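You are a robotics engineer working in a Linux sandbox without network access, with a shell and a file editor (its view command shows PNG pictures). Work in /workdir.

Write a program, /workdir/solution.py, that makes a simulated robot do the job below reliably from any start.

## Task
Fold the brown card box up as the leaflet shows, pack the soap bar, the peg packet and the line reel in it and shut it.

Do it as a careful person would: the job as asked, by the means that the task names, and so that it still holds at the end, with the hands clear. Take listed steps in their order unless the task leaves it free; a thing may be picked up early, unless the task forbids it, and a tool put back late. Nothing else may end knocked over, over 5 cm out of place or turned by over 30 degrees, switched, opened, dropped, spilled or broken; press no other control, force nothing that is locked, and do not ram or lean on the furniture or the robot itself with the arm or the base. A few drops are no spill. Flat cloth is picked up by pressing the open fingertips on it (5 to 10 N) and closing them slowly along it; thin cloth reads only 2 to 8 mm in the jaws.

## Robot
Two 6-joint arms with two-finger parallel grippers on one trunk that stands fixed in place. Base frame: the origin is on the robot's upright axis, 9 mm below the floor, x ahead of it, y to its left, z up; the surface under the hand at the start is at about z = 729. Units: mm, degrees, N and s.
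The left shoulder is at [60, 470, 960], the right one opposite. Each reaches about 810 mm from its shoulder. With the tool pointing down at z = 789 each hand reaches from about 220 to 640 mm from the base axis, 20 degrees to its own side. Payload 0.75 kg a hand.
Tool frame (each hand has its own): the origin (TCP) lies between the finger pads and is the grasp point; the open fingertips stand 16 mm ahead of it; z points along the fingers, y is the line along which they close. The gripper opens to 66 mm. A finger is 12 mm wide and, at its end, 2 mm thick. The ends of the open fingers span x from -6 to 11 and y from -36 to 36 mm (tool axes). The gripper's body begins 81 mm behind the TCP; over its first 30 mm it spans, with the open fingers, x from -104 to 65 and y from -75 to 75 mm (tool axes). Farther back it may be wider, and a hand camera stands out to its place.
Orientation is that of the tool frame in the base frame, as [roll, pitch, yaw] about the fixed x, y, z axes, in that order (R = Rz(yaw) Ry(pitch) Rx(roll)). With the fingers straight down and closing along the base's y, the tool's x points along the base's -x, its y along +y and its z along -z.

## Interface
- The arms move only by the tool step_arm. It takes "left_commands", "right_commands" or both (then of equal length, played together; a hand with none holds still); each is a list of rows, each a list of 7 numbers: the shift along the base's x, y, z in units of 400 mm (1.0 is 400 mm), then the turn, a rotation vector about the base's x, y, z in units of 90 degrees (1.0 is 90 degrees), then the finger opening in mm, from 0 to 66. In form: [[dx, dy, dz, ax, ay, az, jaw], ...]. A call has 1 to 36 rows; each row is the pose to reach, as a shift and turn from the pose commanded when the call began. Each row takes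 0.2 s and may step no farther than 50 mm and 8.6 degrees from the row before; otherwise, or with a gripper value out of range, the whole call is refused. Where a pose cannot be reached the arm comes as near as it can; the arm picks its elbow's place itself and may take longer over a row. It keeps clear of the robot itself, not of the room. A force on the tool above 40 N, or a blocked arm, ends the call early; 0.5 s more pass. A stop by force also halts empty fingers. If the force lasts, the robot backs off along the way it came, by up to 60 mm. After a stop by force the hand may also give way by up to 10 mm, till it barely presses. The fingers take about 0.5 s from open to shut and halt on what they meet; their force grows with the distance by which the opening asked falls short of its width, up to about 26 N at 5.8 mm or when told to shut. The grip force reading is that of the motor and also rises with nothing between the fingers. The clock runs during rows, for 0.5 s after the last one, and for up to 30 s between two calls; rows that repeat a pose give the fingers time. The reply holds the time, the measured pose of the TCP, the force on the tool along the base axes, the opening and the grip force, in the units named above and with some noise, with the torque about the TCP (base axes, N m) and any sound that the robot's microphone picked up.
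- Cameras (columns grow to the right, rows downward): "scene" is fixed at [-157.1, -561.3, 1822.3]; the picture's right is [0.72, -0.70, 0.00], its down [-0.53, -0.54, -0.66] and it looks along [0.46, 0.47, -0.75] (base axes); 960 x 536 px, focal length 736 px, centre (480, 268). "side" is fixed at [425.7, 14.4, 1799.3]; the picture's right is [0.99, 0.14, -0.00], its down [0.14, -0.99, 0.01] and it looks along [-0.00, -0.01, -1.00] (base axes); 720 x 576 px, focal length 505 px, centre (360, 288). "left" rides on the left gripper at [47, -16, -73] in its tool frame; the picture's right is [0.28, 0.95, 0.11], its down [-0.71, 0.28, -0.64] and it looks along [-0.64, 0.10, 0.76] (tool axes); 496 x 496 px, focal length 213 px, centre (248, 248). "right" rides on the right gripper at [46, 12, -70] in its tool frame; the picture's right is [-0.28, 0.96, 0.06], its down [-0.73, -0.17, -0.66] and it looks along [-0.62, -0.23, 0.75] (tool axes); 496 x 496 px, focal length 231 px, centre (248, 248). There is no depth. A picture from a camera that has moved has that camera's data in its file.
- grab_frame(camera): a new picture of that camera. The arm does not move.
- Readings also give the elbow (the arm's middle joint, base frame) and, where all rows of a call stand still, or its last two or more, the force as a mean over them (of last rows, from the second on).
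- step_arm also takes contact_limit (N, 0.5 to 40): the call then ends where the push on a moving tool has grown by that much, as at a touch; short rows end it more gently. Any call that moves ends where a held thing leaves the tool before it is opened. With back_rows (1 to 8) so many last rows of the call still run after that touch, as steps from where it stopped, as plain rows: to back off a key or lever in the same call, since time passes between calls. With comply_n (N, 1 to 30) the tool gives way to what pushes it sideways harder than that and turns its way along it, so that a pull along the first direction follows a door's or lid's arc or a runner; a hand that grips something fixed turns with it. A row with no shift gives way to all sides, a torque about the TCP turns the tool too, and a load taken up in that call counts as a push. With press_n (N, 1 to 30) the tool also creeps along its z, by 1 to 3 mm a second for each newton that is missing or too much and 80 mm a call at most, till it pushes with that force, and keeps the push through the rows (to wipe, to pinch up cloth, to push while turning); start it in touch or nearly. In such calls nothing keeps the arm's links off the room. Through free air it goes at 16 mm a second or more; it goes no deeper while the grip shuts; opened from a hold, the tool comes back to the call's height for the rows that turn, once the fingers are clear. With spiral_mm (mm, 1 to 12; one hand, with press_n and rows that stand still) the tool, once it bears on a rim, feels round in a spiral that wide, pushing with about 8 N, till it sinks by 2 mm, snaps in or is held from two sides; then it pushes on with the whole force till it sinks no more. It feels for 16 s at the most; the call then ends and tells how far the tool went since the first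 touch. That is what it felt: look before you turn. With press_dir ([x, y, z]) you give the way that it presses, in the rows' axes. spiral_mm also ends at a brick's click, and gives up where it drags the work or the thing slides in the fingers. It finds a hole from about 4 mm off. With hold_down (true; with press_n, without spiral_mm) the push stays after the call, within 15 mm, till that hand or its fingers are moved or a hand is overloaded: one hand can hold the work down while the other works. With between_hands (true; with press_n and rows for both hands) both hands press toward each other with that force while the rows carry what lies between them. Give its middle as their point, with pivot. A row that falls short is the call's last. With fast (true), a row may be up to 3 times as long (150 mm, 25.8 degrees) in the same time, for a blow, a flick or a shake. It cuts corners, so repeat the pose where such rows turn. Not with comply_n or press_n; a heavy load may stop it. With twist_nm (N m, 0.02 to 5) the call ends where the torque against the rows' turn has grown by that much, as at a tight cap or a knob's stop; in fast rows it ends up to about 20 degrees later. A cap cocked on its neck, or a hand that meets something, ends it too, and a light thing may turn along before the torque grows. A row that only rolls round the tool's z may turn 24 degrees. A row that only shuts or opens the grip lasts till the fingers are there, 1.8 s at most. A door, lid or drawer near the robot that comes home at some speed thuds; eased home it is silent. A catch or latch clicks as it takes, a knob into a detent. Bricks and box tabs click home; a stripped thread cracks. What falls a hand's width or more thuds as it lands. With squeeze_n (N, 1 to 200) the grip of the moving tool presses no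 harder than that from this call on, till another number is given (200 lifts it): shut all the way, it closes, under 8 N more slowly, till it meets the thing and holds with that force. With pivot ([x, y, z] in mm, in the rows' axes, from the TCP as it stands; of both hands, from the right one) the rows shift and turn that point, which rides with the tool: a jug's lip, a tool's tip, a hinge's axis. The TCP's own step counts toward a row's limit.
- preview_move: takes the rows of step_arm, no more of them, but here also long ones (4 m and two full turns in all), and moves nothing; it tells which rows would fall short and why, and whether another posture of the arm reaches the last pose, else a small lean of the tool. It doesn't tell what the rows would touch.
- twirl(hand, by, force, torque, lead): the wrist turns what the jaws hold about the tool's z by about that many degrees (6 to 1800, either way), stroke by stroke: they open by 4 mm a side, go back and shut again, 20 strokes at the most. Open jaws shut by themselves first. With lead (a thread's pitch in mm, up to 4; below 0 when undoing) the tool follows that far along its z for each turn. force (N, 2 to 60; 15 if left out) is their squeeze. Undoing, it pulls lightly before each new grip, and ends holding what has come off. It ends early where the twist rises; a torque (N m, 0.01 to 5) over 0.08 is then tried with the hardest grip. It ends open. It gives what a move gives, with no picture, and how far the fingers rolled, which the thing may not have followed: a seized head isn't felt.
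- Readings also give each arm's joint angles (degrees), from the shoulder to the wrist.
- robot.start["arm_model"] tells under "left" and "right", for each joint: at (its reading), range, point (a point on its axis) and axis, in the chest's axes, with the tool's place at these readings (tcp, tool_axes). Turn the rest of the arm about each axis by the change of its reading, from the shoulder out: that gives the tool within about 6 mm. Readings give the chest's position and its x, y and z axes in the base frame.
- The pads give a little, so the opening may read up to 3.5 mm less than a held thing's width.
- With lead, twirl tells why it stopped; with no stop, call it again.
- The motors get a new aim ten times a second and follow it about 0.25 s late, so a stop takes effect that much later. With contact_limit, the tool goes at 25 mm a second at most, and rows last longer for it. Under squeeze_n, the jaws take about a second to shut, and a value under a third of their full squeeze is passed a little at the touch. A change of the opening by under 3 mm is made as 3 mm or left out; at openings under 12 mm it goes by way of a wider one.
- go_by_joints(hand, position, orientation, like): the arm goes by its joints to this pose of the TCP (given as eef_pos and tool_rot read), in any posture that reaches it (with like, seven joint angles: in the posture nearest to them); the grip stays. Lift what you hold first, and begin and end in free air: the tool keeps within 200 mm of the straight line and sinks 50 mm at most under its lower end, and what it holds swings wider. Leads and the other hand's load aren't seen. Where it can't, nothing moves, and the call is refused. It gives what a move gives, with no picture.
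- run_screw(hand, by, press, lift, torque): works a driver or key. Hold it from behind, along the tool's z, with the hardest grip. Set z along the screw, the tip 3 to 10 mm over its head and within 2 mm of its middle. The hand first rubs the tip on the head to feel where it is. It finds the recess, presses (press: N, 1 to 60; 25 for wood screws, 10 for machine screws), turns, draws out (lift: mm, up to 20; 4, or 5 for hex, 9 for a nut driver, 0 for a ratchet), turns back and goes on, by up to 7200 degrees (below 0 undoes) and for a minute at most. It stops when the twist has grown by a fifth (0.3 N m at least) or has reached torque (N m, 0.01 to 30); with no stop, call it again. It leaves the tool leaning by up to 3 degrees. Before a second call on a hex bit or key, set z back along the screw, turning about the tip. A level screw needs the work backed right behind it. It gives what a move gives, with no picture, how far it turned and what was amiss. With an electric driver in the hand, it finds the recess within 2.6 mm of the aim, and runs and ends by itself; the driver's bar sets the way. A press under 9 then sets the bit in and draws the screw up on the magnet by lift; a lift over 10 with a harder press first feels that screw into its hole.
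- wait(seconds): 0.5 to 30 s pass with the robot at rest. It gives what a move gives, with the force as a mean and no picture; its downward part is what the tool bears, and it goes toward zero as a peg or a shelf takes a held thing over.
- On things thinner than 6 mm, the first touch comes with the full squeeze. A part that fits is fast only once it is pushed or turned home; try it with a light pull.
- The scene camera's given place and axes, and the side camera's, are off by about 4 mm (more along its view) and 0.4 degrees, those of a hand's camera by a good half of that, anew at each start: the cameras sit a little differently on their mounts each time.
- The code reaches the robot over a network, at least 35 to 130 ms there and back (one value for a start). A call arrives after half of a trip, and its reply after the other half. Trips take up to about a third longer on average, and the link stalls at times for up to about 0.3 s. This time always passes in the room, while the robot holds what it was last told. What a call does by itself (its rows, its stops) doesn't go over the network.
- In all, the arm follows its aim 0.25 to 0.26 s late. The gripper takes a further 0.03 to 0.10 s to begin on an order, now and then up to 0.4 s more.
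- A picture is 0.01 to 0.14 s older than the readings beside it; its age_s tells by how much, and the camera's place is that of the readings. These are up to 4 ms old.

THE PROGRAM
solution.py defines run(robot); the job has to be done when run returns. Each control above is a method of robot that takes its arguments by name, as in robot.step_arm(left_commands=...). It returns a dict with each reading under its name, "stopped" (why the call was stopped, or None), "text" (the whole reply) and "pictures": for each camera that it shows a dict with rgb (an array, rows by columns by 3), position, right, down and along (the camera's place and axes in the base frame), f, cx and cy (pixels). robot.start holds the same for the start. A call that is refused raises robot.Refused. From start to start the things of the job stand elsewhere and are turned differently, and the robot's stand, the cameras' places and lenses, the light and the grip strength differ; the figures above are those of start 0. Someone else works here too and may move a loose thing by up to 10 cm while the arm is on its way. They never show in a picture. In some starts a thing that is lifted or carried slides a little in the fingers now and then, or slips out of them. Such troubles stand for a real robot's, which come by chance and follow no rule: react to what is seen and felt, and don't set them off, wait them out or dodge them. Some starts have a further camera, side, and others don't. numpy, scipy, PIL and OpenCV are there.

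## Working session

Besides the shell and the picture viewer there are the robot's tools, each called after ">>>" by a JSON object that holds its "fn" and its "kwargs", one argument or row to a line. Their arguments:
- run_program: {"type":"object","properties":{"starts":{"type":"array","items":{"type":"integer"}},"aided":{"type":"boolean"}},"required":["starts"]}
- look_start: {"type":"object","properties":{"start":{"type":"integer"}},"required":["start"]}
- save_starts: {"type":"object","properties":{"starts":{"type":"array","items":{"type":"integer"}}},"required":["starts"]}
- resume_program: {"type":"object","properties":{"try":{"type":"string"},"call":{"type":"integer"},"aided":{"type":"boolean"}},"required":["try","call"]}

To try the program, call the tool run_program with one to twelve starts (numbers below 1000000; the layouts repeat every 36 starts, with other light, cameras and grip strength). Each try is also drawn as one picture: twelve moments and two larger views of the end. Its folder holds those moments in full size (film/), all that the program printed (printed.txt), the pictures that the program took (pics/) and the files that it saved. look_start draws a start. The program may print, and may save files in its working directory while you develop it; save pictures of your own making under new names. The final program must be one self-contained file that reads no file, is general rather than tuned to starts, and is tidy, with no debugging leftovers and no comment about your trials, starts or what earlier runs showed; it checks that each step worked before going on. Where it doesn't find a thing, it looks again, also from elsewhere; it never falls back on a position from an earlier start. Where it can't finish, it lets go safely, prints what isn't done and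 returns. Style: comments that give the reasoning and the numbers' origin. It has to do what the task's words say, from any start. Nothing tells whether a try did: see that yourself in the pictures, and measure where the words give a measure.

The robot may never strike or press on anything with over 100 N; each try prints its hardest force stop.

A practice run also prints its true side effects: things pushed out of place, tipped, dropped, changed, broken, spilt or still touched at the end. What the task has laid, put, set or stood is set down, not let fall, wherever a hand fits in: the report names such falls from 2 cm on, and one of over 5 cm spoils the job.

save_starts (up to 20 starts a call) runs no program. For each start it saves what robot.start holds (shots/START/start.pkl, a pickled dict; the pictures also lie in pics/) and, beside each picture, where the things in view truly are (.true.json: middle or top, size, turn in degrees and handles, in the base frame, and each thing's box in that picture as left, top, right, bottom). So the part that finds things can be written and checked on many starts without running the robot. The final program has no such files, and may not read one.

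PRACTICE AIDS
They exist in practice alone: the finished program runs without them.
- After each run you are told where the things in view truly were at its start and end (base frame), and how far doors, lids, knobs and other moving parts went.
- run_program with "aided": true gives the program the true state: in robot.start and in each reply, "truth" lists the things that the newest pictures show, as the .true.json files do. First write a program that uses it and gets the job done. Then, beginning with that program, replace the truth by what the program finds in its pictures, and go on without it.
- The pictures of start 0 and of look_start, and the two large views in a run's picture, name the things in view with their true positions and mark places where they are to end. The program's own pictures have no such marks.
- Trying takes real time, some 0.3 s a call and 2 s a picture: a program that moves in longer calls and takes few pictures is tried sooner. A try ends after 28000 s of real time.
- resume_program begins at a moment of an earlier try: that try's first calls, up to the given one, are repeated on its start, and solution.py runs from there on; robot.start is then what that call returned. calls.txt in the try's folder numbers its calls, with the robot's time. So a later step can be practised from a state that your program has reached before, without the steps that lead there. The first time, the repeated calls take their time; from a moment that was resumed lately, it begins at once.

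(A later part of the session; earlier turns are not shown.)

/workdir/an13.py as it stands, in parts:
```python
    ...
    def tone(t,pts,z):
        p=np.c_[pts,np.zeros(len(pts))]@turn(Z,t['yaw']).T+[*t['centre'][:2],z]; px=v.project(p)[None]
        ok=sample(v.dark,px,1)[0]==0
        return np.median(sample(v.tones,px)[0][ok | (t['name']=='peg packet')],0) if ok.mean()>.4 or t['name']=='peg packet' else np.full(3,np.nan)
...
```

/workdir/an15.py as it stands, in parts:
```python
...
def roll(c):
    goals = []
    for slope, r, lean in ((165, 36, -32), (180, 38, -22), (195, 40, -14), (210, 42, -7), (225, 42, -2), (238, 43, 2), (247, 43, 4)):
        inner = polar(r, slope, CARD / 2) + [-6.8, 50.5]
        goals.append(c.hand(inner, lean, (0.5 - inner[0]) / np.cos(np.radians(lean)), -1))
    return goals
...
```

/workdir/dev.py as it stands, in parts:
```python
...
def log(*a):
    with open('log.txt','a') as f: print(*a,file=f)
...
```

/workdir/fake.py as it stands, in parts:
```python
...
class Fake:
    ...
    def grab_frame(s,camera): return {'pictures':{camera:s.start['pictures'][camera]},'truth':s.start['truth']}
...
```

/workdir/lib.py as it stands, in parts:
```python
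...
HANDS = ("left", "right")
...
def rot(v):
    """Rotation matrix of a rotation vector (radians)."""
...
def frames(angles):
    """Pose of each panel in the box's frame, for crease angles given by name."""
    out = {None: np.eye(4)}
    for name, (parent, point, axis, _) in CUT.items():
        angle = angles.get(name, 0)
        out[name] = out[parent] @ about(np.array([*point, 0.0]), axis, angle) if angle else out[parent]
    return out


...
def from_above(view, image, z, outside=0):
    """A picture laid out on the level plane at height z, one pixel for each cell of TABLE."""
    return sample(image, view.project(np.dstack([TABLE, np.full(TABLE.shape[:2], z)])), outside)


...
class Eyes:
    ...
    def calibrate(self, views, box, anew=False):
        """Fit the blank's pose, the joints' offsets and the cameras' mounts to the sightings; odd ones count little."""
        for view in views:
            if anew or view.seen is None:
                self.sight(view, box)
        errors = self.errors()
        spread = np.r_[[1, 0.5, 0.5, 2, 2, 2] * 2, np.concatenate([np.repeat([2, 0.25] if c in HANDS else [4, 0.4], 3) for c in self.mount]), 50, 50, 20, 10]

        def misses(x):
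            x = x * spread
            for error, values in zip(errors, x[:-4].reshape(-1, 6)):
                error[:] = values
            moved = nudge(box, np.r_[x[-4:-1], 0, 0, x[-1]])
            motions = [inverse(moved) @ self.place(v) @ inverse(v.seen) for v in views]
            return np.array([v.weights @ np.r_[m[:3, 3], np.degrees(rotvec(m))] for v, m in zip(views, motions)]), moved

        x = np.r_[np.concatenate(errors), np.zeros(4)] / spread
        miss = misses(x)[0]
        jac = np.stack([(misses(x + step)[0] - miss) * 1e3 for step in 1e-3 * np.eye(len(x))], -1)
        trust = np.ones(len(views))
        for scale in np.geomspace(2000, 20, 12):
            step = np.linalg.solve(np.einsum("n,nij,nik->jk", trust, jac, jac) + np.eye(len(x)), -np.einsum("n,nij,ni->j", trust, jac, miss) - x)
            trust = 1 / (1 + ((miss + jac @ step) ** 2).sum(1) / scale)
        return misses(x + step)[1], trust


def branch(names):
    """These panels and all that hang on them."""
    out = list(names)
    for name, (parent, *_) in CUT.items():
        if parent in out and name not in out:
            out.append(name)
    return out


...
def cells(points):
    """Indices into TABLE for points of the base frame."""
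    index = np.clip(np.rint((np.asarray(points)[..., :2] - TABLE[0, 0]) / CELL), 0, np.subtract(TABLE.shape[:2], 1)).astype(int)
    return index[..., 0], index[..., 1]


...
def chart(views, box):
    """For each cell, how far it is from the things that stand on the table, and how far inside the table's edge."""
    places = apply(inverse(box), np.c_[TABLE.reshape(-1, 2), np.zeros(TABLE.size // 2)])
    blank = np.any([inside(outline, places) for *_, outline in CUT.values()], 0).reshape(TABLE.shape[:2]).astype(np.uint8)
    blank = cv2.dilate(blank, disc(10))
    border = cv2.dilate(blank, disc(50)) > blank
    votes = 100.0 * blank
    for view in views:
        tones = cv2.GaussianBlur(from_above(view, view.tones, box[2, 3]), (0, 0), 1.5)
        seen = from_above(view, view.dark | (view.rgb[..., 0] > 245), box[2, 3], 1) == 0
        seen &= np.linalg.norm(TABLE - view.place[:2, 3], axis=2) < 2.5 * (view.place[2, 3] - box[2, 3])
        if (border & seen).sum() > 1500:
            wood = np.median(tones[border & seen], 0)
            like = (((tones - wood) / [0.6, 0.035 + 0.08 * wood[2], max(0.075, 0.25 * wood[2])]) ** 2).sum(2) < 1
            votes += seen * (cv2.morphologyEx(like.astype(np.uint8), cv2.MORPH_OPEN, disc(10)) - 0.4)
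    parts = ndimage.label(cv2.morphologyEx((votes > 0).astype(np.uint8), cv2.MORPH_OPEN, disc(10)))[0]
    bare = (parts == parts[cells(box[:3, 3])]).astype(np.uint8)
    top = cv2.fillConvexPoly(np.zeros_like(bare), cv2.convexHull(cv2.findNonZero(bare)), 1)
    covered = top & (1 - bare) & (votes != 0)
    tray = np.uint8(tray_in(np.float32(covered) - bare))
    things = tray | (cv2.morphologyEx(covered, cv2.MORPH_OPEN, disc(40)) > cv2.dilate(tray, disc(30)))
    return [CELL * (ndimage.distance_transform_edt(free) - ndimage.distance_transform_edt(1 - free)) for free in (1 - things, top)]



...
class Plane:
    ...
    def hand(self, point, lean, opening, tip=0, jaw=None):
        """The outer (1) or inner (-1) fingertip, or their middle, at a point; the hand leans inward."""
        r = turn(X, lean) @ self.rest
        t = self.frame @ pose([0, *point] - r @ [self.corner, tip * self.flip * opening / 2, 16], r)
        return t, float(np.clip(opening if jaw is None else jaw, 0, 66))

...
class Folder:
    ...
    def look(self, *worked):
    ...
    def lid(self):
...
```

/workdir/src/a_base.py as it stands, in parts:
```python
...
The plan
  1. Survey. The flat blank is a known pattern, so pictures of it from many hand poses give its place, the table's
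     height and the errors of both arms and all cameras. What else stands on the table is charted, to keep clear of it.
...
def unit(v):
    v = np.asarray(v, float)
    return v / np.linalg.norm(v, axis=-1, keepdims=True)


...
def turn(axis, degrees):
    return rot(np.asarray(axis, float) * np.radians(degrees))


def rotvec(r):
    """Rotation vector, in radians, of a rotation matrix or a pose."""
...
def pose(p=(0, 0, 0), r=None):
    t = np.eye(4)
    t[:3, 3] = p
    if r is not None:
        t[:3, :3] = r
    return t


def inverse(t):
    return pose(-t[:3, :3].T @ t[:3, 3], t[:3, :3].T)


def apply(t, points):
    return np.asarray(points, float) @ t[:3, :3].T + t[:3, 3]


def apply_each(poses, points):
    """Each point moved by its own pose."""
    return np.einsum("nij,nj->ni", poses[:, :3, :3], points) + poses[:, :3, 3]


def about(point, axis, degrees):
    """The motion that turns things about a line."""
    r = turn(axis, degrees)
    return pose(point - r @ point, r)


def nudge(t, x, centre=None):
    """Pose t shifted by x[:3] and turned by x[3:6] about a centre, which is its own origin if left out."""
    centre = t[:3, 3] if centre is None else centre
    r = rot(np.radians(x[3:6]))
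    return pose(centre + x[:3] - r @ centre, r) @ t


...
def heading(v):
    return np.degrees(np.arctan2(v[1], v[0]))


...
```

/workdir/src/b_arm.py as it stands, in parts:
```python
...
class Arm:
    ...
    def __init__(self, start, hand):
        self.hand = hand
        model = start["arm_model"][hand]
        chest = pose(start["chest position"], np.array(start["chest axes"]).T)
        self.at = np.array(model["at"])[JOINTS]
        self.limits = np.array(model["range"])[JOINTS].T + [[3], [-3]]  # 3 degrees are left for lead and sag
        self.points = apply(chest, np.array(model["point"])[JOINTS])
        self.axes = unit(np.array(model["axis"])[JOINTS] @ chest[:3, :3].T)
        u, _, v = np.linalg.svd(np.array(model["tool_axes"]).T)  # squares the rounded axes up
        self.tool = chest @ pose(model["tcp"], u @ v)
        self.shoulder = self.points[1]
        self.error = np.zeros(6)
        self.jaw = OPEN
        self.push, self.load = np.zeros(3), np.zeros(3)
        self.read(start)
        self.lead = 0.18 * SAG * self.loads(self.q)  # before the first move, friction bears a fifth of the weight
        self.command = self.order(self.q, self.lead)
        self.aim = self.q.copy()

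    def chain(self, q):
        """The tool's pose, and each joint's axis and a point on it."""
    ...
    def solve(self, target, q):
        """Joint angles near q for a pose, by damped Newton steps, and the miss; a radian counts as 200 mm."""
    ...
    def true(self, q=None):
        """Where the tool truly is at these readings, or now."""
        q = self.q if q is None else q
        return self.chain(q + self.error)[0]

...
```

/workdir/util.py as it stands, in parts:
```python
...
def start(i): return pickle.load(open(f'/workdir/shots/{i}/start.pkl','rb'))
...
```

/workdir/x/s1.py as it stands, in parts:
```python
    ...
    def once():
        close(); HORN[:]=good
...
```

```bash
cd /workdir && cat > src/c_model.py <<'EOF'
# ------------------------------------------------------------------------------------------------------------ the blank

# Sizes as measured on the blank. The box's frame has its origin in the middle of the base, halfway through the card;
# u runs along the front wall, away from the robot, and v toward the lid. Side -1 is the one at -u.
CARD = 2.8  # thickness
HALF_U, HALF_V, WALL = 96.6, 89.1, 51.1  # the base, and the walls' height
EAR_V, EAR_LOW, EAR_HIGH = 85.7, 99.7, 146  # an ear's crease, and the u of its lower and upper edge
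LID_V = 224  # the lid's middle
WING, FLAP = 42.9, 42.4  # from their creases to their edges


def die_cut():
    """For each panel: its parent, a point of the crease between them, that crease's axis, and its outline.

    A crease has the name of its panel, and a positive angle folds it inward. The double front wall is made of
    "front", the narrow "top", and "inner", which carries the two tabs.
    """
    def mirrored(half):
        return half + [(-u, v) for u, v in half[::-1]]

    inner = [(36, -196.7), (38, -200), (70, -200), (72, -196.7), (91, -196.7), (93.5, -147)]
    side = [(HALF_U, -EAR_V), (147.7, -EAR_V), (147.7, EAR_V), (HALF_U, EAR_V)]
    wing = [(92.1, 146), (103, 149), (113, 156.5), (122, 167), (135, 193), (135, 284.8), (92.1, 301.5)]
    cut = {
        "base": (None, (0, 0), X, mirrored([(HALF_U, -HALF_V), (HALF_U, HALF_V)])),
        "front": ("base", (0, -HALF_V), -X, mirrored([(98, -140.2), (98, -96), (HALF_U, -HALF_V)])),
        "top": ("front", (0, -140.2), -X, mirrored([(93.5, -147), (93.5, -140.2)])),
        "inner": ("top", (0, -147), -X, mirrored(inner)),
        "back": ("base", (0, HALF_V), X, mirrored([(HALF_U, HALF_V), (HALF_U, 140.2)])),
        "lid": ("back", (0, 140.2), X, mirrored([(92.1, 140.2), (92.1, 308.6)])),
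        "flap": ("lid", (0, 308.6), X, mirrored([(87.5, 308.6), (75.4, 351)])),
    }
    for s in (-1, 1):
        cut["side", s] = ("base", (s * HALF_U, 0), -s * Y, [(s * u, v) for u, v in side])
        cut["wing", s] = ("lid", (s * 92.1, LID_V), -s * Y, [(s * u, v) for u, v in wing])
        for e in (-1, 1):
            end = 145 - 0.7 * e
            ear = [(EAR_LOW, EAR_V), (EAR_HIGH, EAR_V), (EAR_HIGH, 125.5), (136, end), (EAR_LOW, end)]
            cut["ear", s, e] = (("side", s), (s * 122, e * EAR_V), e * X, [(s * u, e * v) for u, v in ear])
    return cut


CUT = die_cut()
PANELS = list(CUT)
SLOTS = [[(s * 36, -85.0), (s * 72, -85.0), (s * 72, -79.8), (s * 36, -79.8)] for s in (-1, 1)]  # for the tabs
SPACING = 7  # between the points that stand for an edge


def inside(outline, points):
    """Which of the points lie in a polygon, by their first two coordinates."""
    a = np.asarray(outline, float)
    b = np.roll(a, -1, 0)
    u, v = points[:, :1], points[:, 1:2]
    cross = (a[:, 1] > v) != (b[:, 1] > v)
    at = a[:, 0] + (v - a[:, 1]) * (b[:, 0] - a[:, 0]) / (b[:, 1] - a[:, 1] + 1e-12)
    return (cross & (u < at)).sum(1) % 2 == 1


def edge_samples():
    """Points on the cut edges and creases: their panels' numbers, places, outward normals, and which are creases."""
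    rows = []
    for k, name in enumerate(PANELS):
        parent, _, _, outline = CUT[name]
        for ring in [outline] + (SLOTS if name == "base" else []):
            ring, hole = np.array(ring, float), ring is not outline
            for a, b in zip(ring, np.roll(ring, -1, 0)):
                n = int(np.linalg.norm(b - a) / SPACING)
                if n == 0:
                    continue
                places = a + (b - a) * ((np.arange(n) + 0.5) / n)[:, None]
                out = unit([b[1] - a[1], a[0] - b[0]])
                if inside(ring, places[:1] + 0.1 * out)[0] != hole:
                    out = -out
                for p in places:
                    beyond = [other for other in PANELS
                              if other != name and inside(CUT[other][3], (p + 0.3 * out)[None])[0]]
                    if not beyond or beyond[0] == parent:
                        rows.append((k, *p, 0, *out, 0, bool(beyond)))
    rows = np.array(rows)
    return rows[:, 0].astype(int), rows[:, 1:4], rows[:, 4:7], rows[:, 7] > 0


EDGE_PANEL, EDGE_PLACE, EDGE_OUT, EDGE_CREASE = edge_samples()


def edges_of(names):
    """Which of the edge points belong to these panels."""
    return np.isin(EDGE_PANEL, [PANELS.index(name) for name in names])


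def branch(names):
    """These panels and all that hang on them."""
    out = list(names)
    for name, (parent, *_) in CUT.items():
        if parent in out and name not in out:
            out.append(name)
    return out


def frames(angles):
    """Pose of each panel in the box's frame, for crease angles given by name."""
    out = {None: np.eye(4)}
    for name, (parent, point, axis, _) in CUT.items():
        angle = angles.get(name, 0)
        out[name] = out[parent] @ about(np.array([*point, 0.0]), axis, angle) if angle else out[parent]
    return out


def panel_poses(box, angles):
    local = frames(angles)
    return np.array([box @ local[name] for name in PANELS])


FLAT = panel_poses(np.eye(4), {})


# ------------------------------------------------------------------------------------------ fitting the box to pictures

GRAIN = [0.016, 0.0045, 0.008]  # slopes of the three tones, per pixel, that a camera's noise alone can give


class View:
    """A picture. Its camera's pose is in given as the robot tells it, and in place once that is corrected.

    tones  the logarithms of brightness, red over green and yellow over blue, whose differences depend on neither the
           light's strength nor its cast
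    dark   where the black arms and fingers hide the scene: patches under a third as bright as its light parts
    """

    def __init__(self, picture, camera):
        self.camera, self.rgb = camera, np.ascontiguousarray(picture["rgb"])
        u, _, v = np.linalg.svd(np.array([picture["right"], picture["down"], picture["along"]], float).T)
        self.given = pose(picture["position"], u @ v)
        self.place = self.given.copy()
        self.f, self.centre = picture["f"], np.array([picture["cx"], picture["cy"]]) - 0.5
        r, g, b = cv2.split(np.log(self.rgb.astype(np.float32) + 12))  # the 12 tames the noise in shadows
        self.tones = cv2.merge([(r + g + b) / 3, r - g, (r + g) / 2 - b])
        light, patch = cv2.GaussianBlur(self.rgb.max(2), (0, 0), 1), np.ones((7, 7), np.uint8)
        dark = (light < 0.36 * np.percentile(light, 85)).astype(np.uint8)
        self.dark = cv2.dilate(cv2.morphologyEx(dark, cv2.MORPH_OPEN, patch), patch)

    def project(self, points, place=None):
        p = apply(inverse(self.place if place is None else place), points)
        return self.centre + self.f * p[..., :2] / np.maximum(p[..., 2:], 5)


def sample(image, pixels, outside=0):
    """An image's values at an array of (column, row)."""
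    flat = pixels.reshape(len(pixels), -1, 2).astype(np.float32)
    got = cv2.remap(image, flat[..., 0], flat[..., 1], cv2.INTER_LINEAR,
                    borderMode=cv2.BORDER_CONSTANT, borderValue=outside)
    return got.reshape(pixels.shape[:-1] + image.shape[2:])


def hidden(points, eye, panels, own):
    """Which points are hidden from the eye by a panel other than their own."""
    out = np.zeros(len(points), bool)
    for k, name in enumerate(PANELS):
        back = inverse(panels[k])
        e, p = apply(back, eye), apply(back, points)
        test = np.flatnonzero((p[:, 2] * np.sign(e[2]) < -0.5) & (own != k))
        hit = p[test] + (e - p[test]) * (p[test, 2] / (p[test, 2] - e[2]))[:, None]
        out[test] |= inside(CUT[name][3], hit)
    return out


def grooves(profiles, widths):
    """Along each profile of brightness, how much darker than both its sides a line of its width (pixels) is."""
    depth = np.zeros(profiles.shape)
    sigmas = np.array([1.0, 1.5, 2.2, 3.2])
    nearest = abs(np.log(widths[:, None] / sigmas + 1e-9)).argmin(1)
    for k, sigma in enumerate(sigmas):
        smooth = ndimage.gaussian_filter1d(profiles[nearest == k], 0.7 * sigma, 1)
        d = int(round(2.2 * sigma))
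        left, right = np.roll(smooth, d, 1) - smooth, np.roll(smooth, -d, 1) - smooth
        depth[nearest == k] = np.maximum(0, np.minimum((left + right) / 2, 2 * np.minimum(left, right)))
    return depth


class Edges:
    """The edge points that a view should show, and a score from 0 to 1 for each at up to reach pixels to its side.

    The card has nearly the table's colour, so each edge is sought by its own look. A cut that faces the camera shows
    the card's core, a dark and fluted band. A flat crease is a faint groove on the inner face. A bent crease, or a cut
    that faces away, is a step in tone.
    """

    def __init__(self, view, place, panels, reach, skip=()):
        eye, poses = place[:3, 3], panels[EDGE_PANEL]
        mid = apply_each(poses, EDGE_PLACE)
        out, up = np.einsum("nij,nj->ni", poses[:, :3, :3], EDGE_OUT), poses[:, :3, 2]
        sight = unit(eye - mid)
        face = np.sign((sight * up).sum(1))

        # In pixels: a millimetre along each edge, a millimetre across it, and the card's thickness.
        pixel = view.project(mid, place)
        along = view.project(mid + np.cross(up, out), place) - pixel
        scale = np.linalg.norm(along, axis=1) + 1e-9
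        along /= scale[:, None]
        normal = along[:, ::-1] * [1, -1]
        across = abs(((view.project(mid + out, place) - pixel) * normal).sum(1))
        thick = abs(((view.project(mid + up, place) - pixel) * normal).sum(1)) * CARD

        parent_up = panels[[PANELS.index(CUT[name][0] or name) for name in PANELS]][EDGE_PANEL][:, :3, 2]
        flat = EDGE_CREASE & ((parent_up * up).sum(1) >= 0.8)
        core = ~EDGE_CREASE & ((sight * out).sum(1) > 0) & (thick > 0.35)
        lift = np.where(core, 0, face * CARD / 2)  # all but the core are seen on the face that is toward the camera
        pixel = view.project(mid + up * lift[:, None], place)

        keep = (apply(inverse(place), mid)[:, 2] > 25) & ~edges_of(skip)
        keep &= ((pixel > 3) & (pixel < np.subtract(view.rgb.shape[1::-1], 4))).all(1)
        keep &= ~flat | ((across > 0.3) & (face > 0))
        keep[keep] = ~hidden((mid + 2 * sight)[keep], eye, panels, EDGE_PANEL[keep])
        keep &= sample(view.dark, pixel[None], 1)[0] == 0

        self.view, self.index, self.offsets = view, np.flatnonzero(keep), np.arange(-reach, reach + 1.0)
        self.local, self.pixel, self.normal = (EDGE_PLACE + lift[:, None] * Z)[keep], pixel[keep], normal[keep]
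        self.weight = np.clip(scale[keep] * SPACING / 6, 0.3, 1)  # points under 6 pixels apart tell much the same
        self.score = np.zeros((0, len(self.offsets)))
        if keep.any():
            run = np.linspace(-1, 1, 7) * np.clip(SPACING / 2 * scale[keep], 3, 7)[:, None]
            widths = np.where(EDGE_CREASE, 1.7 * across, 0.5 * thick)
            self.score = self.rate(run[:, :, None] * along[keep][:, None], widths[keep], flat[keep], core[keep])

    def rate(self, strips, widths, flat, core):
        """Score the picture on strips of seven pixels along the edges; each sign is taken in units of its noise."""
        span = np.arange(self.offsets[0] - 9, self.offsets[-1] + 10)  # 9 pixels more, for the filters' ends
        grid = self.pixel[:, None, None] + span[:, None, None] * self.normal[:, None, None] + strips[:, None]
        patch = sample(self.view.tones, grid)
        profile, flutes = patch.mean(2), abs(np.diff(patch[..., 0], 2)).mean(2)
        flutes -= 1.5 * np.median(flutes, 1, keepdims=True)
        step = np.sqrt(((ndimage.gaussian_filter1d(profile, 1.2, 1, order=1) / GRAIN) ** 2).sum(2))
        groove = grooves(profile[..., 0], widths)
        # At a core, a mere step counts for little: it may be the edge of a shadow.
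        band = np.maximum(groove / 0.04, np.minimum(0.6 * step, 1.3 + 0.02 * step)) + np.maximum(0, flutes) / 0.04
        raw = np.where(flat[:, None], groove / 0.022, np.where(core[:, None], band, step))
        raw = ndimage.gaussian_filter1d(raw, 0.6, 1)
        # The score levels off, so that no glaring edge outvotes the rest, and is thinned to its peaks.
        score = raw ** 2 / (raw ** 2 + 3) * (raw / (ndimage.maximum_filter1d(raw, 7, 1) + 1e-6)) ** 4
        blind = ndimage.maximum_filter1d(sample(self.view.dark, grid, 1).max(2), 5, 1) > 0
        return np.where(blind, 0.1, score)[:, 9:-9]

    def shift(self, place, panels):
        """How many pixels sideways each point moves for another camera pose and other panel poses."""
        points = apply_each(panels[EDGE_PANEL[self.index]], self.local)
        return ((self.view.project(points, place) - self.pixel) * self.normal).sum(1)


def breed(score, weight, jac, x):
    """A change of x, however far, that moves the edge points (by jac) onto high scores.

    Of a crowd of random guesses the best 30 are kept and varied, while the scores are blurred less and less.
    """
    n, reach, rng = len(x), score.shape[1] // 2, np.random.default_rng(0)
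    crowd = rng.normal(size=(600, n))
    crowd[0] = 0
    for blur in (6, 6, 4, 4, 2.5, 2.5, 1.5, 1.5):
        soft = ndimage.gaussian_filter1d(score, blur, 1, mode="nearest") * blur ** 0.5
        soft = (soft - soft.mean(1, keepdims=True)) * weight[:, None]
        soft[:, [0, -1]] = 0
        at = np.clip(np.rint(crowd @ jac.T).astype(int) + reach, 0, 2 * reach)
        fit = soft[np.arange(len(score)), at].sum(1) - 0.25 * ((x + crowd) ** 2).sum(1)
        best = crowd[np.argsort(-fit)[:30]]
        shape = np.linalg.cholesky(np.linalg.inv(n * jac.T @ jac / len(jac) / blur ** 2 + 4 * np.eye(n)))
        crowd = np.r_[best, np.repeat(best, 15, 0) + rng.normal(size=(450, n)) @ shape.T]
    return best[0]


# The rounds of a fit: how many pixels to each side are searched, and the narrowing windows that pick an edge there.
ROUNDS = ((36, (3, 2.5, 2, 2)), (10, (3, 2.5, 2, 2, 1.5, 1.5)), (6, (1.5, 1.5, 1.2, 1.2, 1.2, 1.2)))


def align(views, scene, spread, skip=(), far=True):
    """Fit numbers x, which are zero give or take spread, so that the box's edges lie on those in the views.

    scene(x) gives the cameras' poses and the panels' poses. The result is x, its covariance, and the support: the share
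    of the edges in sight that the pictures do show. It is about 0.6 or more for a right fit.
    """
    spread = np.asarray(spread, float)
    n = len(spread)
    x = np.zeros(n)
    for reach, windows in ROUNDS if far else ROUNDS[1:]:
        places, panels = scene(x * spread)
        edges = [Edges(view, place, panels, reach, skip) for view, place in zip(views, places)]
        columns = []
        for step in 0.01 * np.eye(n):
            places, panels = scene((x + step) * spread)
            columns.append(np.concatenate([e.shift(place, panels) for e, place in zip(edges, places)]) / 0.01)
        jac, offsets = np.array(columns).T, edges[0].offsets
        score, weight = np.concatenate([e.score for e in edges]), np.concatenate([e.weight for e in edges])
        if len(score) < 10:
            return x * spread, np.diag(spread ** 2), 0.0
        d = breed(score, weight, jac, x) if reach > 10 else np.zeros(n)
        for sigma in windows:
            near = score * np.exp(-0.5 * ((offsets - (jac @ d)[:, None]) / sigma) ** 2)
            total = near.sum(1)
            trust = 0.5 * weight * total ** 2 / (total ** 2 + 0.3) / sigma ** 2
            info = jac.T @ (jac * trust[:, None]) + np.eye(n)
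            d = np.linalg.solve(info, jac.T @ (trust * (near @ offsets) / (total + 1e-9)) - x)
        x = x + d
    support = (weight * np.minimum(total, 1)).sum() / (weight.sum() + 5)
    return x * spread, np.linalg.inv(info) * np.outer(spread, spread), support


def refine(views, box, angles, loose, skip=(), slide=0):
    """Fit the box's pose on the table and the loose creases' angles; give both and the support.

    With slide, the pose is sought about that many mm around. Without, each camera may shift by what the survey leaves
    unknown of its place: 0.3 mm for a hand's, 1 mm for a fixed one.
    """
    def state(x):
        changed = {name: angles[name] + a for name, a in zip(loose, x[3:])}
        return nudge(box, np.r_[x[:2], 0, 0, 0, x[2]]), {**angles, **changed}

    def scene(x):
        shifts = np.zeros((len(views), 3)) if slide else x[3 + len(loose):].reshape(-1, 3)
        return [pose(shift) @ view.place for view, shift in zip(views, shifts)], panel_poses(*state(x))

    cameras = [0.3 if view.camera in HANDS else 1 for view in views for _ in "xyz"]
    spread = [slide, slide, slide / 3] if slide else [3, 3, 1] + [2.5] * len(loose) + cameras
    x, _, support = align(views, scene, spread, skip, slide > 0)
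    return *state(x), support


def merit(views, box, angles, name, later):
    """How much the views show of the edges that move with a crease, beyond the 0.35 that chance would score."""
    panels, skip = panel_poses(box, angles), set(PANELS) - set(branch([name])) | set(branch(later))
    edges = [Edges(view, view.place, panels, 1, skip) for view in views]
    # The crease itself stays in place, and an ear's lower edge is too easily mistaken for a crease that lies under it.
    telling = ~(EDGE_CREASE & edges_of([name, "inner"])) & (abs(EDGE_PLACE[:, 0]) != EAR_LOW)
    return sum((e.weight * telling[e.index]) @ (e.score.max(1, initial=0) - 0.35) for e in edges)


def track(views, box, angles, worked):
    """Follow the box: its pose by the panels that were left alone, then each worked crease, then all at once."""
    box = refine(views, box, angles, [], branch(worked), 12)[0]
    for k, name in enumerate(worked):
        # Ears can be bent outward; the lid is long, so its creases need finer steps.
        span = np.arange(-36 if name[0] == "ear" else 0, 115, 0.7 if name in ("back", "lid") else 2)
        options = [{**angles, name: a} for a in span]
        if name == "front":  # the finger that lifts the front wall opens its top a little
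            options += [{**option, "top": angles.get("top", 0) - less} for option in options for less in (4, 8)]
        angles = max(options, key=lambda option: merit(views, box, option, name, worked[k + 1:]))
    # The two creases of the wall's top are too close to tell apart well, so they are only fitted when worked.
    loose = [name for name in angles if name in branch(worked) or name not in branch(["top"])]
    return refine(views, box, angles, loose)


def lid_slope(views, box):
    """The lid's angle over the rim at which two views agree best about its print, and their correlation there."""
    grid = np.dstack(np.mgrid[-85:85, 150:300, 0:1]) - CARD / 2 * Z

    def likeness(slope):
        points = apply(box @ frames({"back": 88, "lid": 92 - slope})["lid"], grid)  # the back wall has some play
        a, b = [ndimage.gaussian_laplace(sample(view.tones, view.project(points))[..., 0], 1.5) for view in views]
        seen = cv2.dilate(sum(sample(view.dark, view.project(points), 1) for view in views), disc(12)) == 0
        return a[seen] @ b[seen] / (np.linalg.norm(a[seen]) * np.linalg.norm(b[seen]) + 0.1)

    return max((likeness(slope), slope) for slope in np.arange(-3, 15, 0.5))[::-1]


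EOF
cat > src/d_eyes.py <<'EOF'
class Eyes:
    """The cameras, and the fit of their errors and of the arms' on the flat blank."""

    def __init__(self, robot, arms):
        self.robot, self.arms = robot, arms
        pictures = robot.start["pictures"]
        self.fixed = [camera for camera in pictures if camera not in HANDS]
        self.mount = {camera: np.zeros(6) for camera in pictures}  # each camera's shift and turn from its given pose
        self.first = {camera: self.view(camera, picture) for camera, picture in pictures.items()}
        self.bracket = {h: inverse(arms[h].reading) @ self.first[h].given for h in HANDS}

    def errors(self):
        return [self.arms[h].error for h in HANDS] + list(self.mount.values())

    def forget(self):
        for error in self.errors():
            error[:] = 0

    def view(self, camera, picture=None):
        """Take a picture. One from a hand keeps the joints' readings, so that its place can be corrected later."""
        view = View(picture or self.robot.grab_frame(camera=camera)["pictures"][camera], camera)
        if camera in HANDS:
            view.q = self.arms[camera].q.copy()
            view.bracket = inverse(self.arms[camera].chain(view.q)[0]) @ view.given
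        view.place, view.seen = self.place(view), None
        return view

    def place(self, view):
        """Where a picture was truly taken from, by the errors as now known."""
        error = self.mount[view.camera]
        given = self.arms[view.camera].true(view.q) @ view.bracket if view.camera in HANDS else view.given
        return given @ pose(error[:3], rot(np.radians(error[3:])))

    def shows(self, hand, target, points):
        """Which points a hand's camera would show from a pose of the tool; the fingers fill the lower half."""
        view = self.first[hand]
        share = view.project(points, target @ self.bracket[hand]) / view.rgb.shape[1::-1]
        return ((share > 0.03) & (share < [0.97, 0.42])).all(-1)

    def sight(self, view, box):
        """Find where a camera stood in the flat blank's frame, by its picture alone: 0.5 mm and 0.1 degrees at best."""
        place = inverse(box) @ self.place(view)
        x, spread, view.support = align([view], lambda x: ([nudge(place, x, 0 * Z)], FLAT), [12, 12, 7, 1.5, 1.5, 3])
        view.seen = nudge(place, x, 0 * Z)
        view.weights = np.linalg.cholesky(np.linalg.inv(spread + np.diag([0.5, 0.5, 0.5, 0.1, 0.1, 0.1]) ** 2)).T

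    def calibrate(self, views, box, anew=False):
        """Fit the joints' offsets, the cameras' mounts and the blank's pose; give that pose and each view's weight."""
        for view in views:
            if anew or view.seen is None:
                self.sight(view, box)
        errors = self.errors()
        # How large the errors may be, by the robot's data; the joints' add up to its 2 to 6 degrees at the hand.
        mounts = [np.repeat([2, 0.25] if camera in HANDS else [4, 0.4], 3) for camera in self.mount]
        spread = np.r_[[1, 0.5, 0.5, 2, 2, 2] * 2, np.concatenate(mounts), 50, 50, 20, 10]

        def misses(x):
            x = x * spread
            for error, values in zip(errors, x[:-4].reshape(-1, 6)):
                error[:] = values
            moved = nudge(box, np.r_[x[-4:-1], 0, 0, x[-1]])
            motions = [inverse(moved) @ self.place(v) @ inverse(v.seen) for v in views]
            return np.array([v.weights @ np.r_[m[:3, 3], np.degrees(rotvec(m))] for v, m in zip(views, motions)]), moved

        x = np.r_[np.concatenate(errors), np.zeros(4)] / spread
        miss = misses(x)[0]
        jac = np.stack([(misses(x + step)[0] - miss) * 1e3 for step in 1e-3 * np.eye(len(x))], -1)
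        trust = np.ones(len(views))
        for scale in np.geomspace(2000, 20, 12):  # views that disagree with the rest count less and less
            step = np.linalg.solve(np.einsum("n,nij,nik->jk", trust, jac, jac) + np.eye(len(x)),
                                   -np.einsum("n,nij,ni->j", trust, jac, miss) - x)
            trust = 1 / (1 + ((miss + jac @ step) ** 2).sum(1) / scale)
        return misses(x + step)[1], trust


# ------------------------------------------------------------------------------------------------------------ the table

# A grid over the table and well beyond it; a cell is about what one pixel of a fixed camera covers.
CELL = 2.5
TABLE = np.stack(np.meshgrid(np.arange(-200, 1000, CELL), np.arange(-600, 900, CELL), indexing="ij"), -1)
TABLE_Z = 721  # its height to within the centimetre by which the robot's stand varies; the survey finds the true one


def cells(points):
    """Indices into TABLE for points of the base frame."""
    index = np.rint((np.asarray(points)[..., :2] - TABLE[0, 0]) / CELL)
    index = np.clip(index, 0, np.subtract(TABLE.shape[:2], 1)).astype(int)
    return index[..., 0], index[..., 1]


def disc(radius):
    size = 2 * int(radius / CELL) + 1
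    return cv2.getStructuringElement(cv2.MORPH_ELLIPSE, (size, size))


def from_above(view, image, z, outside=0):
    """A picture laid out on the level plane at height z, one pixel for each cell of TABLE."""
    return sample(image, view.project(np.dstack([TABLE, np.full(TABLE.shape[:2], z)])), outside)


def structure(tones, blur):
    """The smoothed products xx, xy and yy of the tones' slopes, which tell how strong an edge is and how it runs."""
    gx, gy = np.gradient(tones, axis=(0, 1))
    return [cv2.GaussianBlur((a * b).sum(2), (0, 0), blur) for a, b in ((gx, gx), (gx, gy), (gy, gy))]


def edge_maps(view, z):
    """For edge normals 15 degrees apart, how much more each cell looks like such an edge than its neighbours do."""
    tones = from_above(view, cv2.GaussianBlur(view.tones, (0, 0), 0.8), z) / np.float32(GRAIN)
    blind = cv2.dilate(from_above(view, view.dark, z, 1), np.ones((5, 5), np.uint8)) > 0
    xx, xy, yy = structure(tones, 0.9)
    maps = []
    for a in np.radians(np.arange(12) * 30.0):
        score = np.maximum(0, ((xx - yy) * float(np.cos(a)) + 2 * xy * float(np.sin(a))) / (xx + yy + 3)) ** 2 * ~blind
        maps.append((score - cv2.blur(score, (13, 13))) * ~blind)
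    return maps


def search(views, z, angles, skip=()):
    """Search the whole table for the pose at which the box's level edges fit the views best.

    The lid points to the robot's left, give or take 50 degrees. The views may disagree by 10 mm and 2 degrees.
    """
    poses = panel_poses(np.eye(4), angles)[EDGE_PANEL]
    points, runs = apply_each(poses, EDGE_PLACE), np.einsum("nij,nj->ni", poses[:, :3, :3], np.cross(Z, EDGE_OUT))
    use = (abs(runs[:, 2]) < 0.35) & (points[:, 2] < 60) & ~edges_of(skip)
    points, runs, weights = points[use], runs[use], np.where(EDGE_CREASE[use], 0.3, 1).astype(np.float32)
    layers = np.rint(points[:, 2] / 12.5) * 12.5
    margin = int(380 / CELL)  # more than the blank's farthest corner lies from its origin
    size = np.subtract(TABLE.shape[:2], 2 * margin)
    yaws, total = np.arange(-50, 50.5, 1.25), 0
    for view in views:
        maps = {layer: edge_maps(view, z + layer) for layer in set(layers)}
        fit = np.zeros((len(yaws), *size), np.float32)
        for sheet, yaw in zip(fit, yaws):
            corners = np.rint(points @ turn(Z, yaw).T / CELL).astype(int) + margin
            ways = np.rint((heading(runs.T) + yaw + 90) / 15).astype(int) % 12
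            for (i, j, _), way, layer, weight in zip(corners, ways, layers, weights):
                sheet += weight * maps[layer][way][i:i + size[0], j:j + size[1]]
        total = total + ndimage.uniform_filter(ndimage.maximum_filter(fit, (4, 9, 9)), (2, 3, 3)) ** 2
    k, i, j = np.unravel_index(total.argmax(), total.shape)
    return pose([*TABLE[i + margin, j + margin], z], turn(Z, yaws[k]))


def tray_in(covered):
    """The cells of the tray: the oblong of about 300 x 138 mm that stands out best from a map of what is covered."""
    def outside(points, yaw, length, width):
        return (abs(points @ turn(Z, yaw)[:2, :2]) - [length / 2, width / 2]).max(-1)

    offsets, found = CELL * np.dstack(np.mgrid[-80:81, -80:81]), []
    i, j = cells([850, 250])  # the right arm's part of the table
    covered = covered[:i, :j]
    for shape in np.mgrid[0:180:3, 280:326:15, 128:149:10].reshape(3, -1).T:
        out = outside(offsets, *shape)
        weights = np.float32(0.3 * (out < 0) - 1.2 * np.sign(out) * (abs(out) < 15))  # mostly the step at its rim
        _, fit, _, (j, i) = cv2.minMaxLoc(cv2.matchTemplate(covered, weights, cv2.TM_CCORR))
        found.append((fit, *shape, i + 80, j + 80))
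    _, *shape, i, j = max(found)
    return outside(TABLE - TABLE[i, j], *shape) < 0


def chart(views, box):
    """For each cell, how far it is from the things that stand on the table, and how far inside the table's edge.

    Each view learns the table's colour from a 50 mm border round the flat blank and votes on which cells have it. A
    vote for bare table weighs more, since a tall thing hides cells from some views that others see to be free.
    """
    places = apply(inverse(box), np.c_[TABLE.reshape(-1, 2), np.zeros(TABLE.size // 2)])
    blank = np.any([inside(outline, places) for *_, outline in CUT.values()], 0)
    blank = cv2.dilate(blank.reshape(TABLE.shape[:2]).astype(np.uint8), disc(10))
    border = cv2.dilate(blank, disc(50)) > blank
    votes, z = 100.0 * blank, box[2, 3]
    for view in views:
        tones = cv2.GaussianBlur(from_above(view, view.tones, z), (0, 0), 1.5)
        seen = from_above(view, view.dark | (view.rgb[..., 0] > 245), z, 1) == 0  # neither hidden nor overexposed
        seen &= np.linalg.norm(TABLE - view.place[:2, 3], axis=2) < 2.5 * (view.place[2, 3] - z)  # nor too slanted
        if (border & seen).sum() > 1500:
            wood = np.median(tones[border & seen], 0)
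            spread = [0.6, 0.035 + 0.08 * wood[2], max(0.075, 0.25 * wood[2])]  # shadows change brightness, not hue
            like = (((tones - wood) / spread) ** 2).sum(2) < 1
            votes += seen * (cv2.morphologyEx(like.astype(np.uint8), cv2.MORPH_OPEN, disc(10)) - 0.4)
    parts = ndimage.label(cv2.morphologyEx((votes > 0).astype(np.uint8), cv2.MORPH_OPEN, disc(10)))[0]
    bare = (parts == parts[cells(box[:3, 3])]).astype(np.uint8)
    top = cv2.fillConvexPoly(np.zeros_like(bare), cv2.convexHull(cv2.findNonZero(bare)), 1)
    covered = top & (1 - bare) & (votes != 0)
    tray = np.uint8(tray_in(np.float32(covered) - bare))
    things = tray | (cv2.morphologyEx(covered, cv2.MORPH_OPEN, disc(40)) > cv2.dilate(tray, disc(30)))
    distance = ndimage.distance_transform_edt
    return [CELL * (distance(free) - distance(1 - free)) for free in (1 - things, top)]


EOF
cat > src/d_goods.py <<'EOF'
# ------------------------------------------------------------------------------------------------------------ the goods

# Length and width to within some percent, and the mix of the tones that brings out its colour: yellow, blue, red.
GOODS = {"soap bar": (80, 50, [0, -0.8, 1]),
         "peg packet": (86, 42, [0, -0.5, -0.5]),
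         "line reel": (54, 54, [0, 0.75, -0.35])}
TALL = 22  # all three, to within 2 mm
# Their middles in the box's frame: apart from each other, and far enough from the walls for fingers, wings and flap.
PLACES = {"soap bar": (-33, -22), "peg packet": (0, 46), "line reel": (48, -22)}
FINE = 1.25  # the cell of the grids that they are sought on


def traits(view, grid, hue):
    """What a view shows on a level grid: the way that edges run (two numbers), colour, and print."""
    pixels = view.project(grid)
    tones = cv2.GaussianBlur(sample(cv2.GaussianBlur(view.tones, (0, 0), 0.7), pixels), (0, 0), 0.6)
    shade = cv2.dilate(sample(view.dark, pixels, 2), np.ones((5, 5), np.uint8))  # 1 is dark, 2 out of the picture
    seen = np.float32(shade == 0)
    xx, xy, yy = structure(tones / np.float32([0.03, 0.012, 0.02]), 0.7)  # in units of two to three times GRAIN
    edge = (shade < 2) / (xx + yy + 3)
    colour = tones @ np.float32(hue)
    colour -= cv2.blur(colour * seen, (121, 121)) / (cv2.blur(seen, (121, 121)) + 0.01)  # less the light's cast
    a, b, c = [cv2.blur(m * seen, (7, 7)) for m in (xx, xy, yy)]
    busy = a + c - np.hypot(a - c, 2 * b)  # print has edges that run all ways
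    return np.dstack([(xx - yy) * edge, 2 * xy * edge, colour * seen, busy / (busy + 3) * seen])


def stencil(name, yaw, scale):
    """Weights of the traits for a thing's top: edges along its outline, more colour inside it than outside, a label."""
    length, width, _ = GOODS[name]
    x, y = np.mgrid[-48:49, -48:49] * FINE
    u, v, _ = np.moveaxis(np.dstack([x, y, 0 * x]) @ turn(Z, yaw), -1, 0)
    if length == width:
        out = np.hypot(u, v) - scale * width / 2
    else:
        out = np.maximum(abs(u) - scale * length / 2, abs(v) - scale * width / 2)
    gx, gy = np.gradient(np.tanh(out / 2))
    outline = np.array([gx * gx - gy * gy, 2 * gx * gy]) / (gx * gx + gy * gy).sum()
    rim, halo, label = [band / band.sum() for band in ((-9 < out) & (out < -1), (2 < out) & (out < 12), out < -10)]
    return np.dstack([*outline, 3 * (rim - halo), 0.5 * label]).astype(np.float32)


def locate(view, name, centre, reach):
    """Seek a thing's top on the level plane through a centre, within reach of it; give the fit, its pose and its width.

    A whole outline adds up to 1 to the fit, colour and label about as much again. A wide search is followed by a fine
    one that also tries sizes.
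    """
    length, width, hue = GOODS[name]
    wide = reach > 50
    steps = np.arange(-reach - 60, reach + 60.1, FINE)  # with room for half a stencil
    grid = np.stack(np.meshgrid(steps, steps, 0, indexing="ij"), -1)[:, :, 0] + centre
    maps, found = traits(view, grid, hue), []
    for yaw in (0,) if length == width else range(0, 180, 10 if wide else 3):
        for scale in (1,) if wide else (0.94, 1, 1.06):
            _, fit, _, (j, i) = cv2.minMaxLoc(cv2.matchTemplate(maps, stencil(name, yaw, scale), cv2.TM_CCORR))
            found.append((fit, pose(grid[i + 48, j + 48], turn(Z, yaw)), scale * width))
    best = max(found, key=lambda option: option[0])
    return locate(view, name, best[1][:3, 3], 10) if wide else best


EOF
```

```text
(no output)
```

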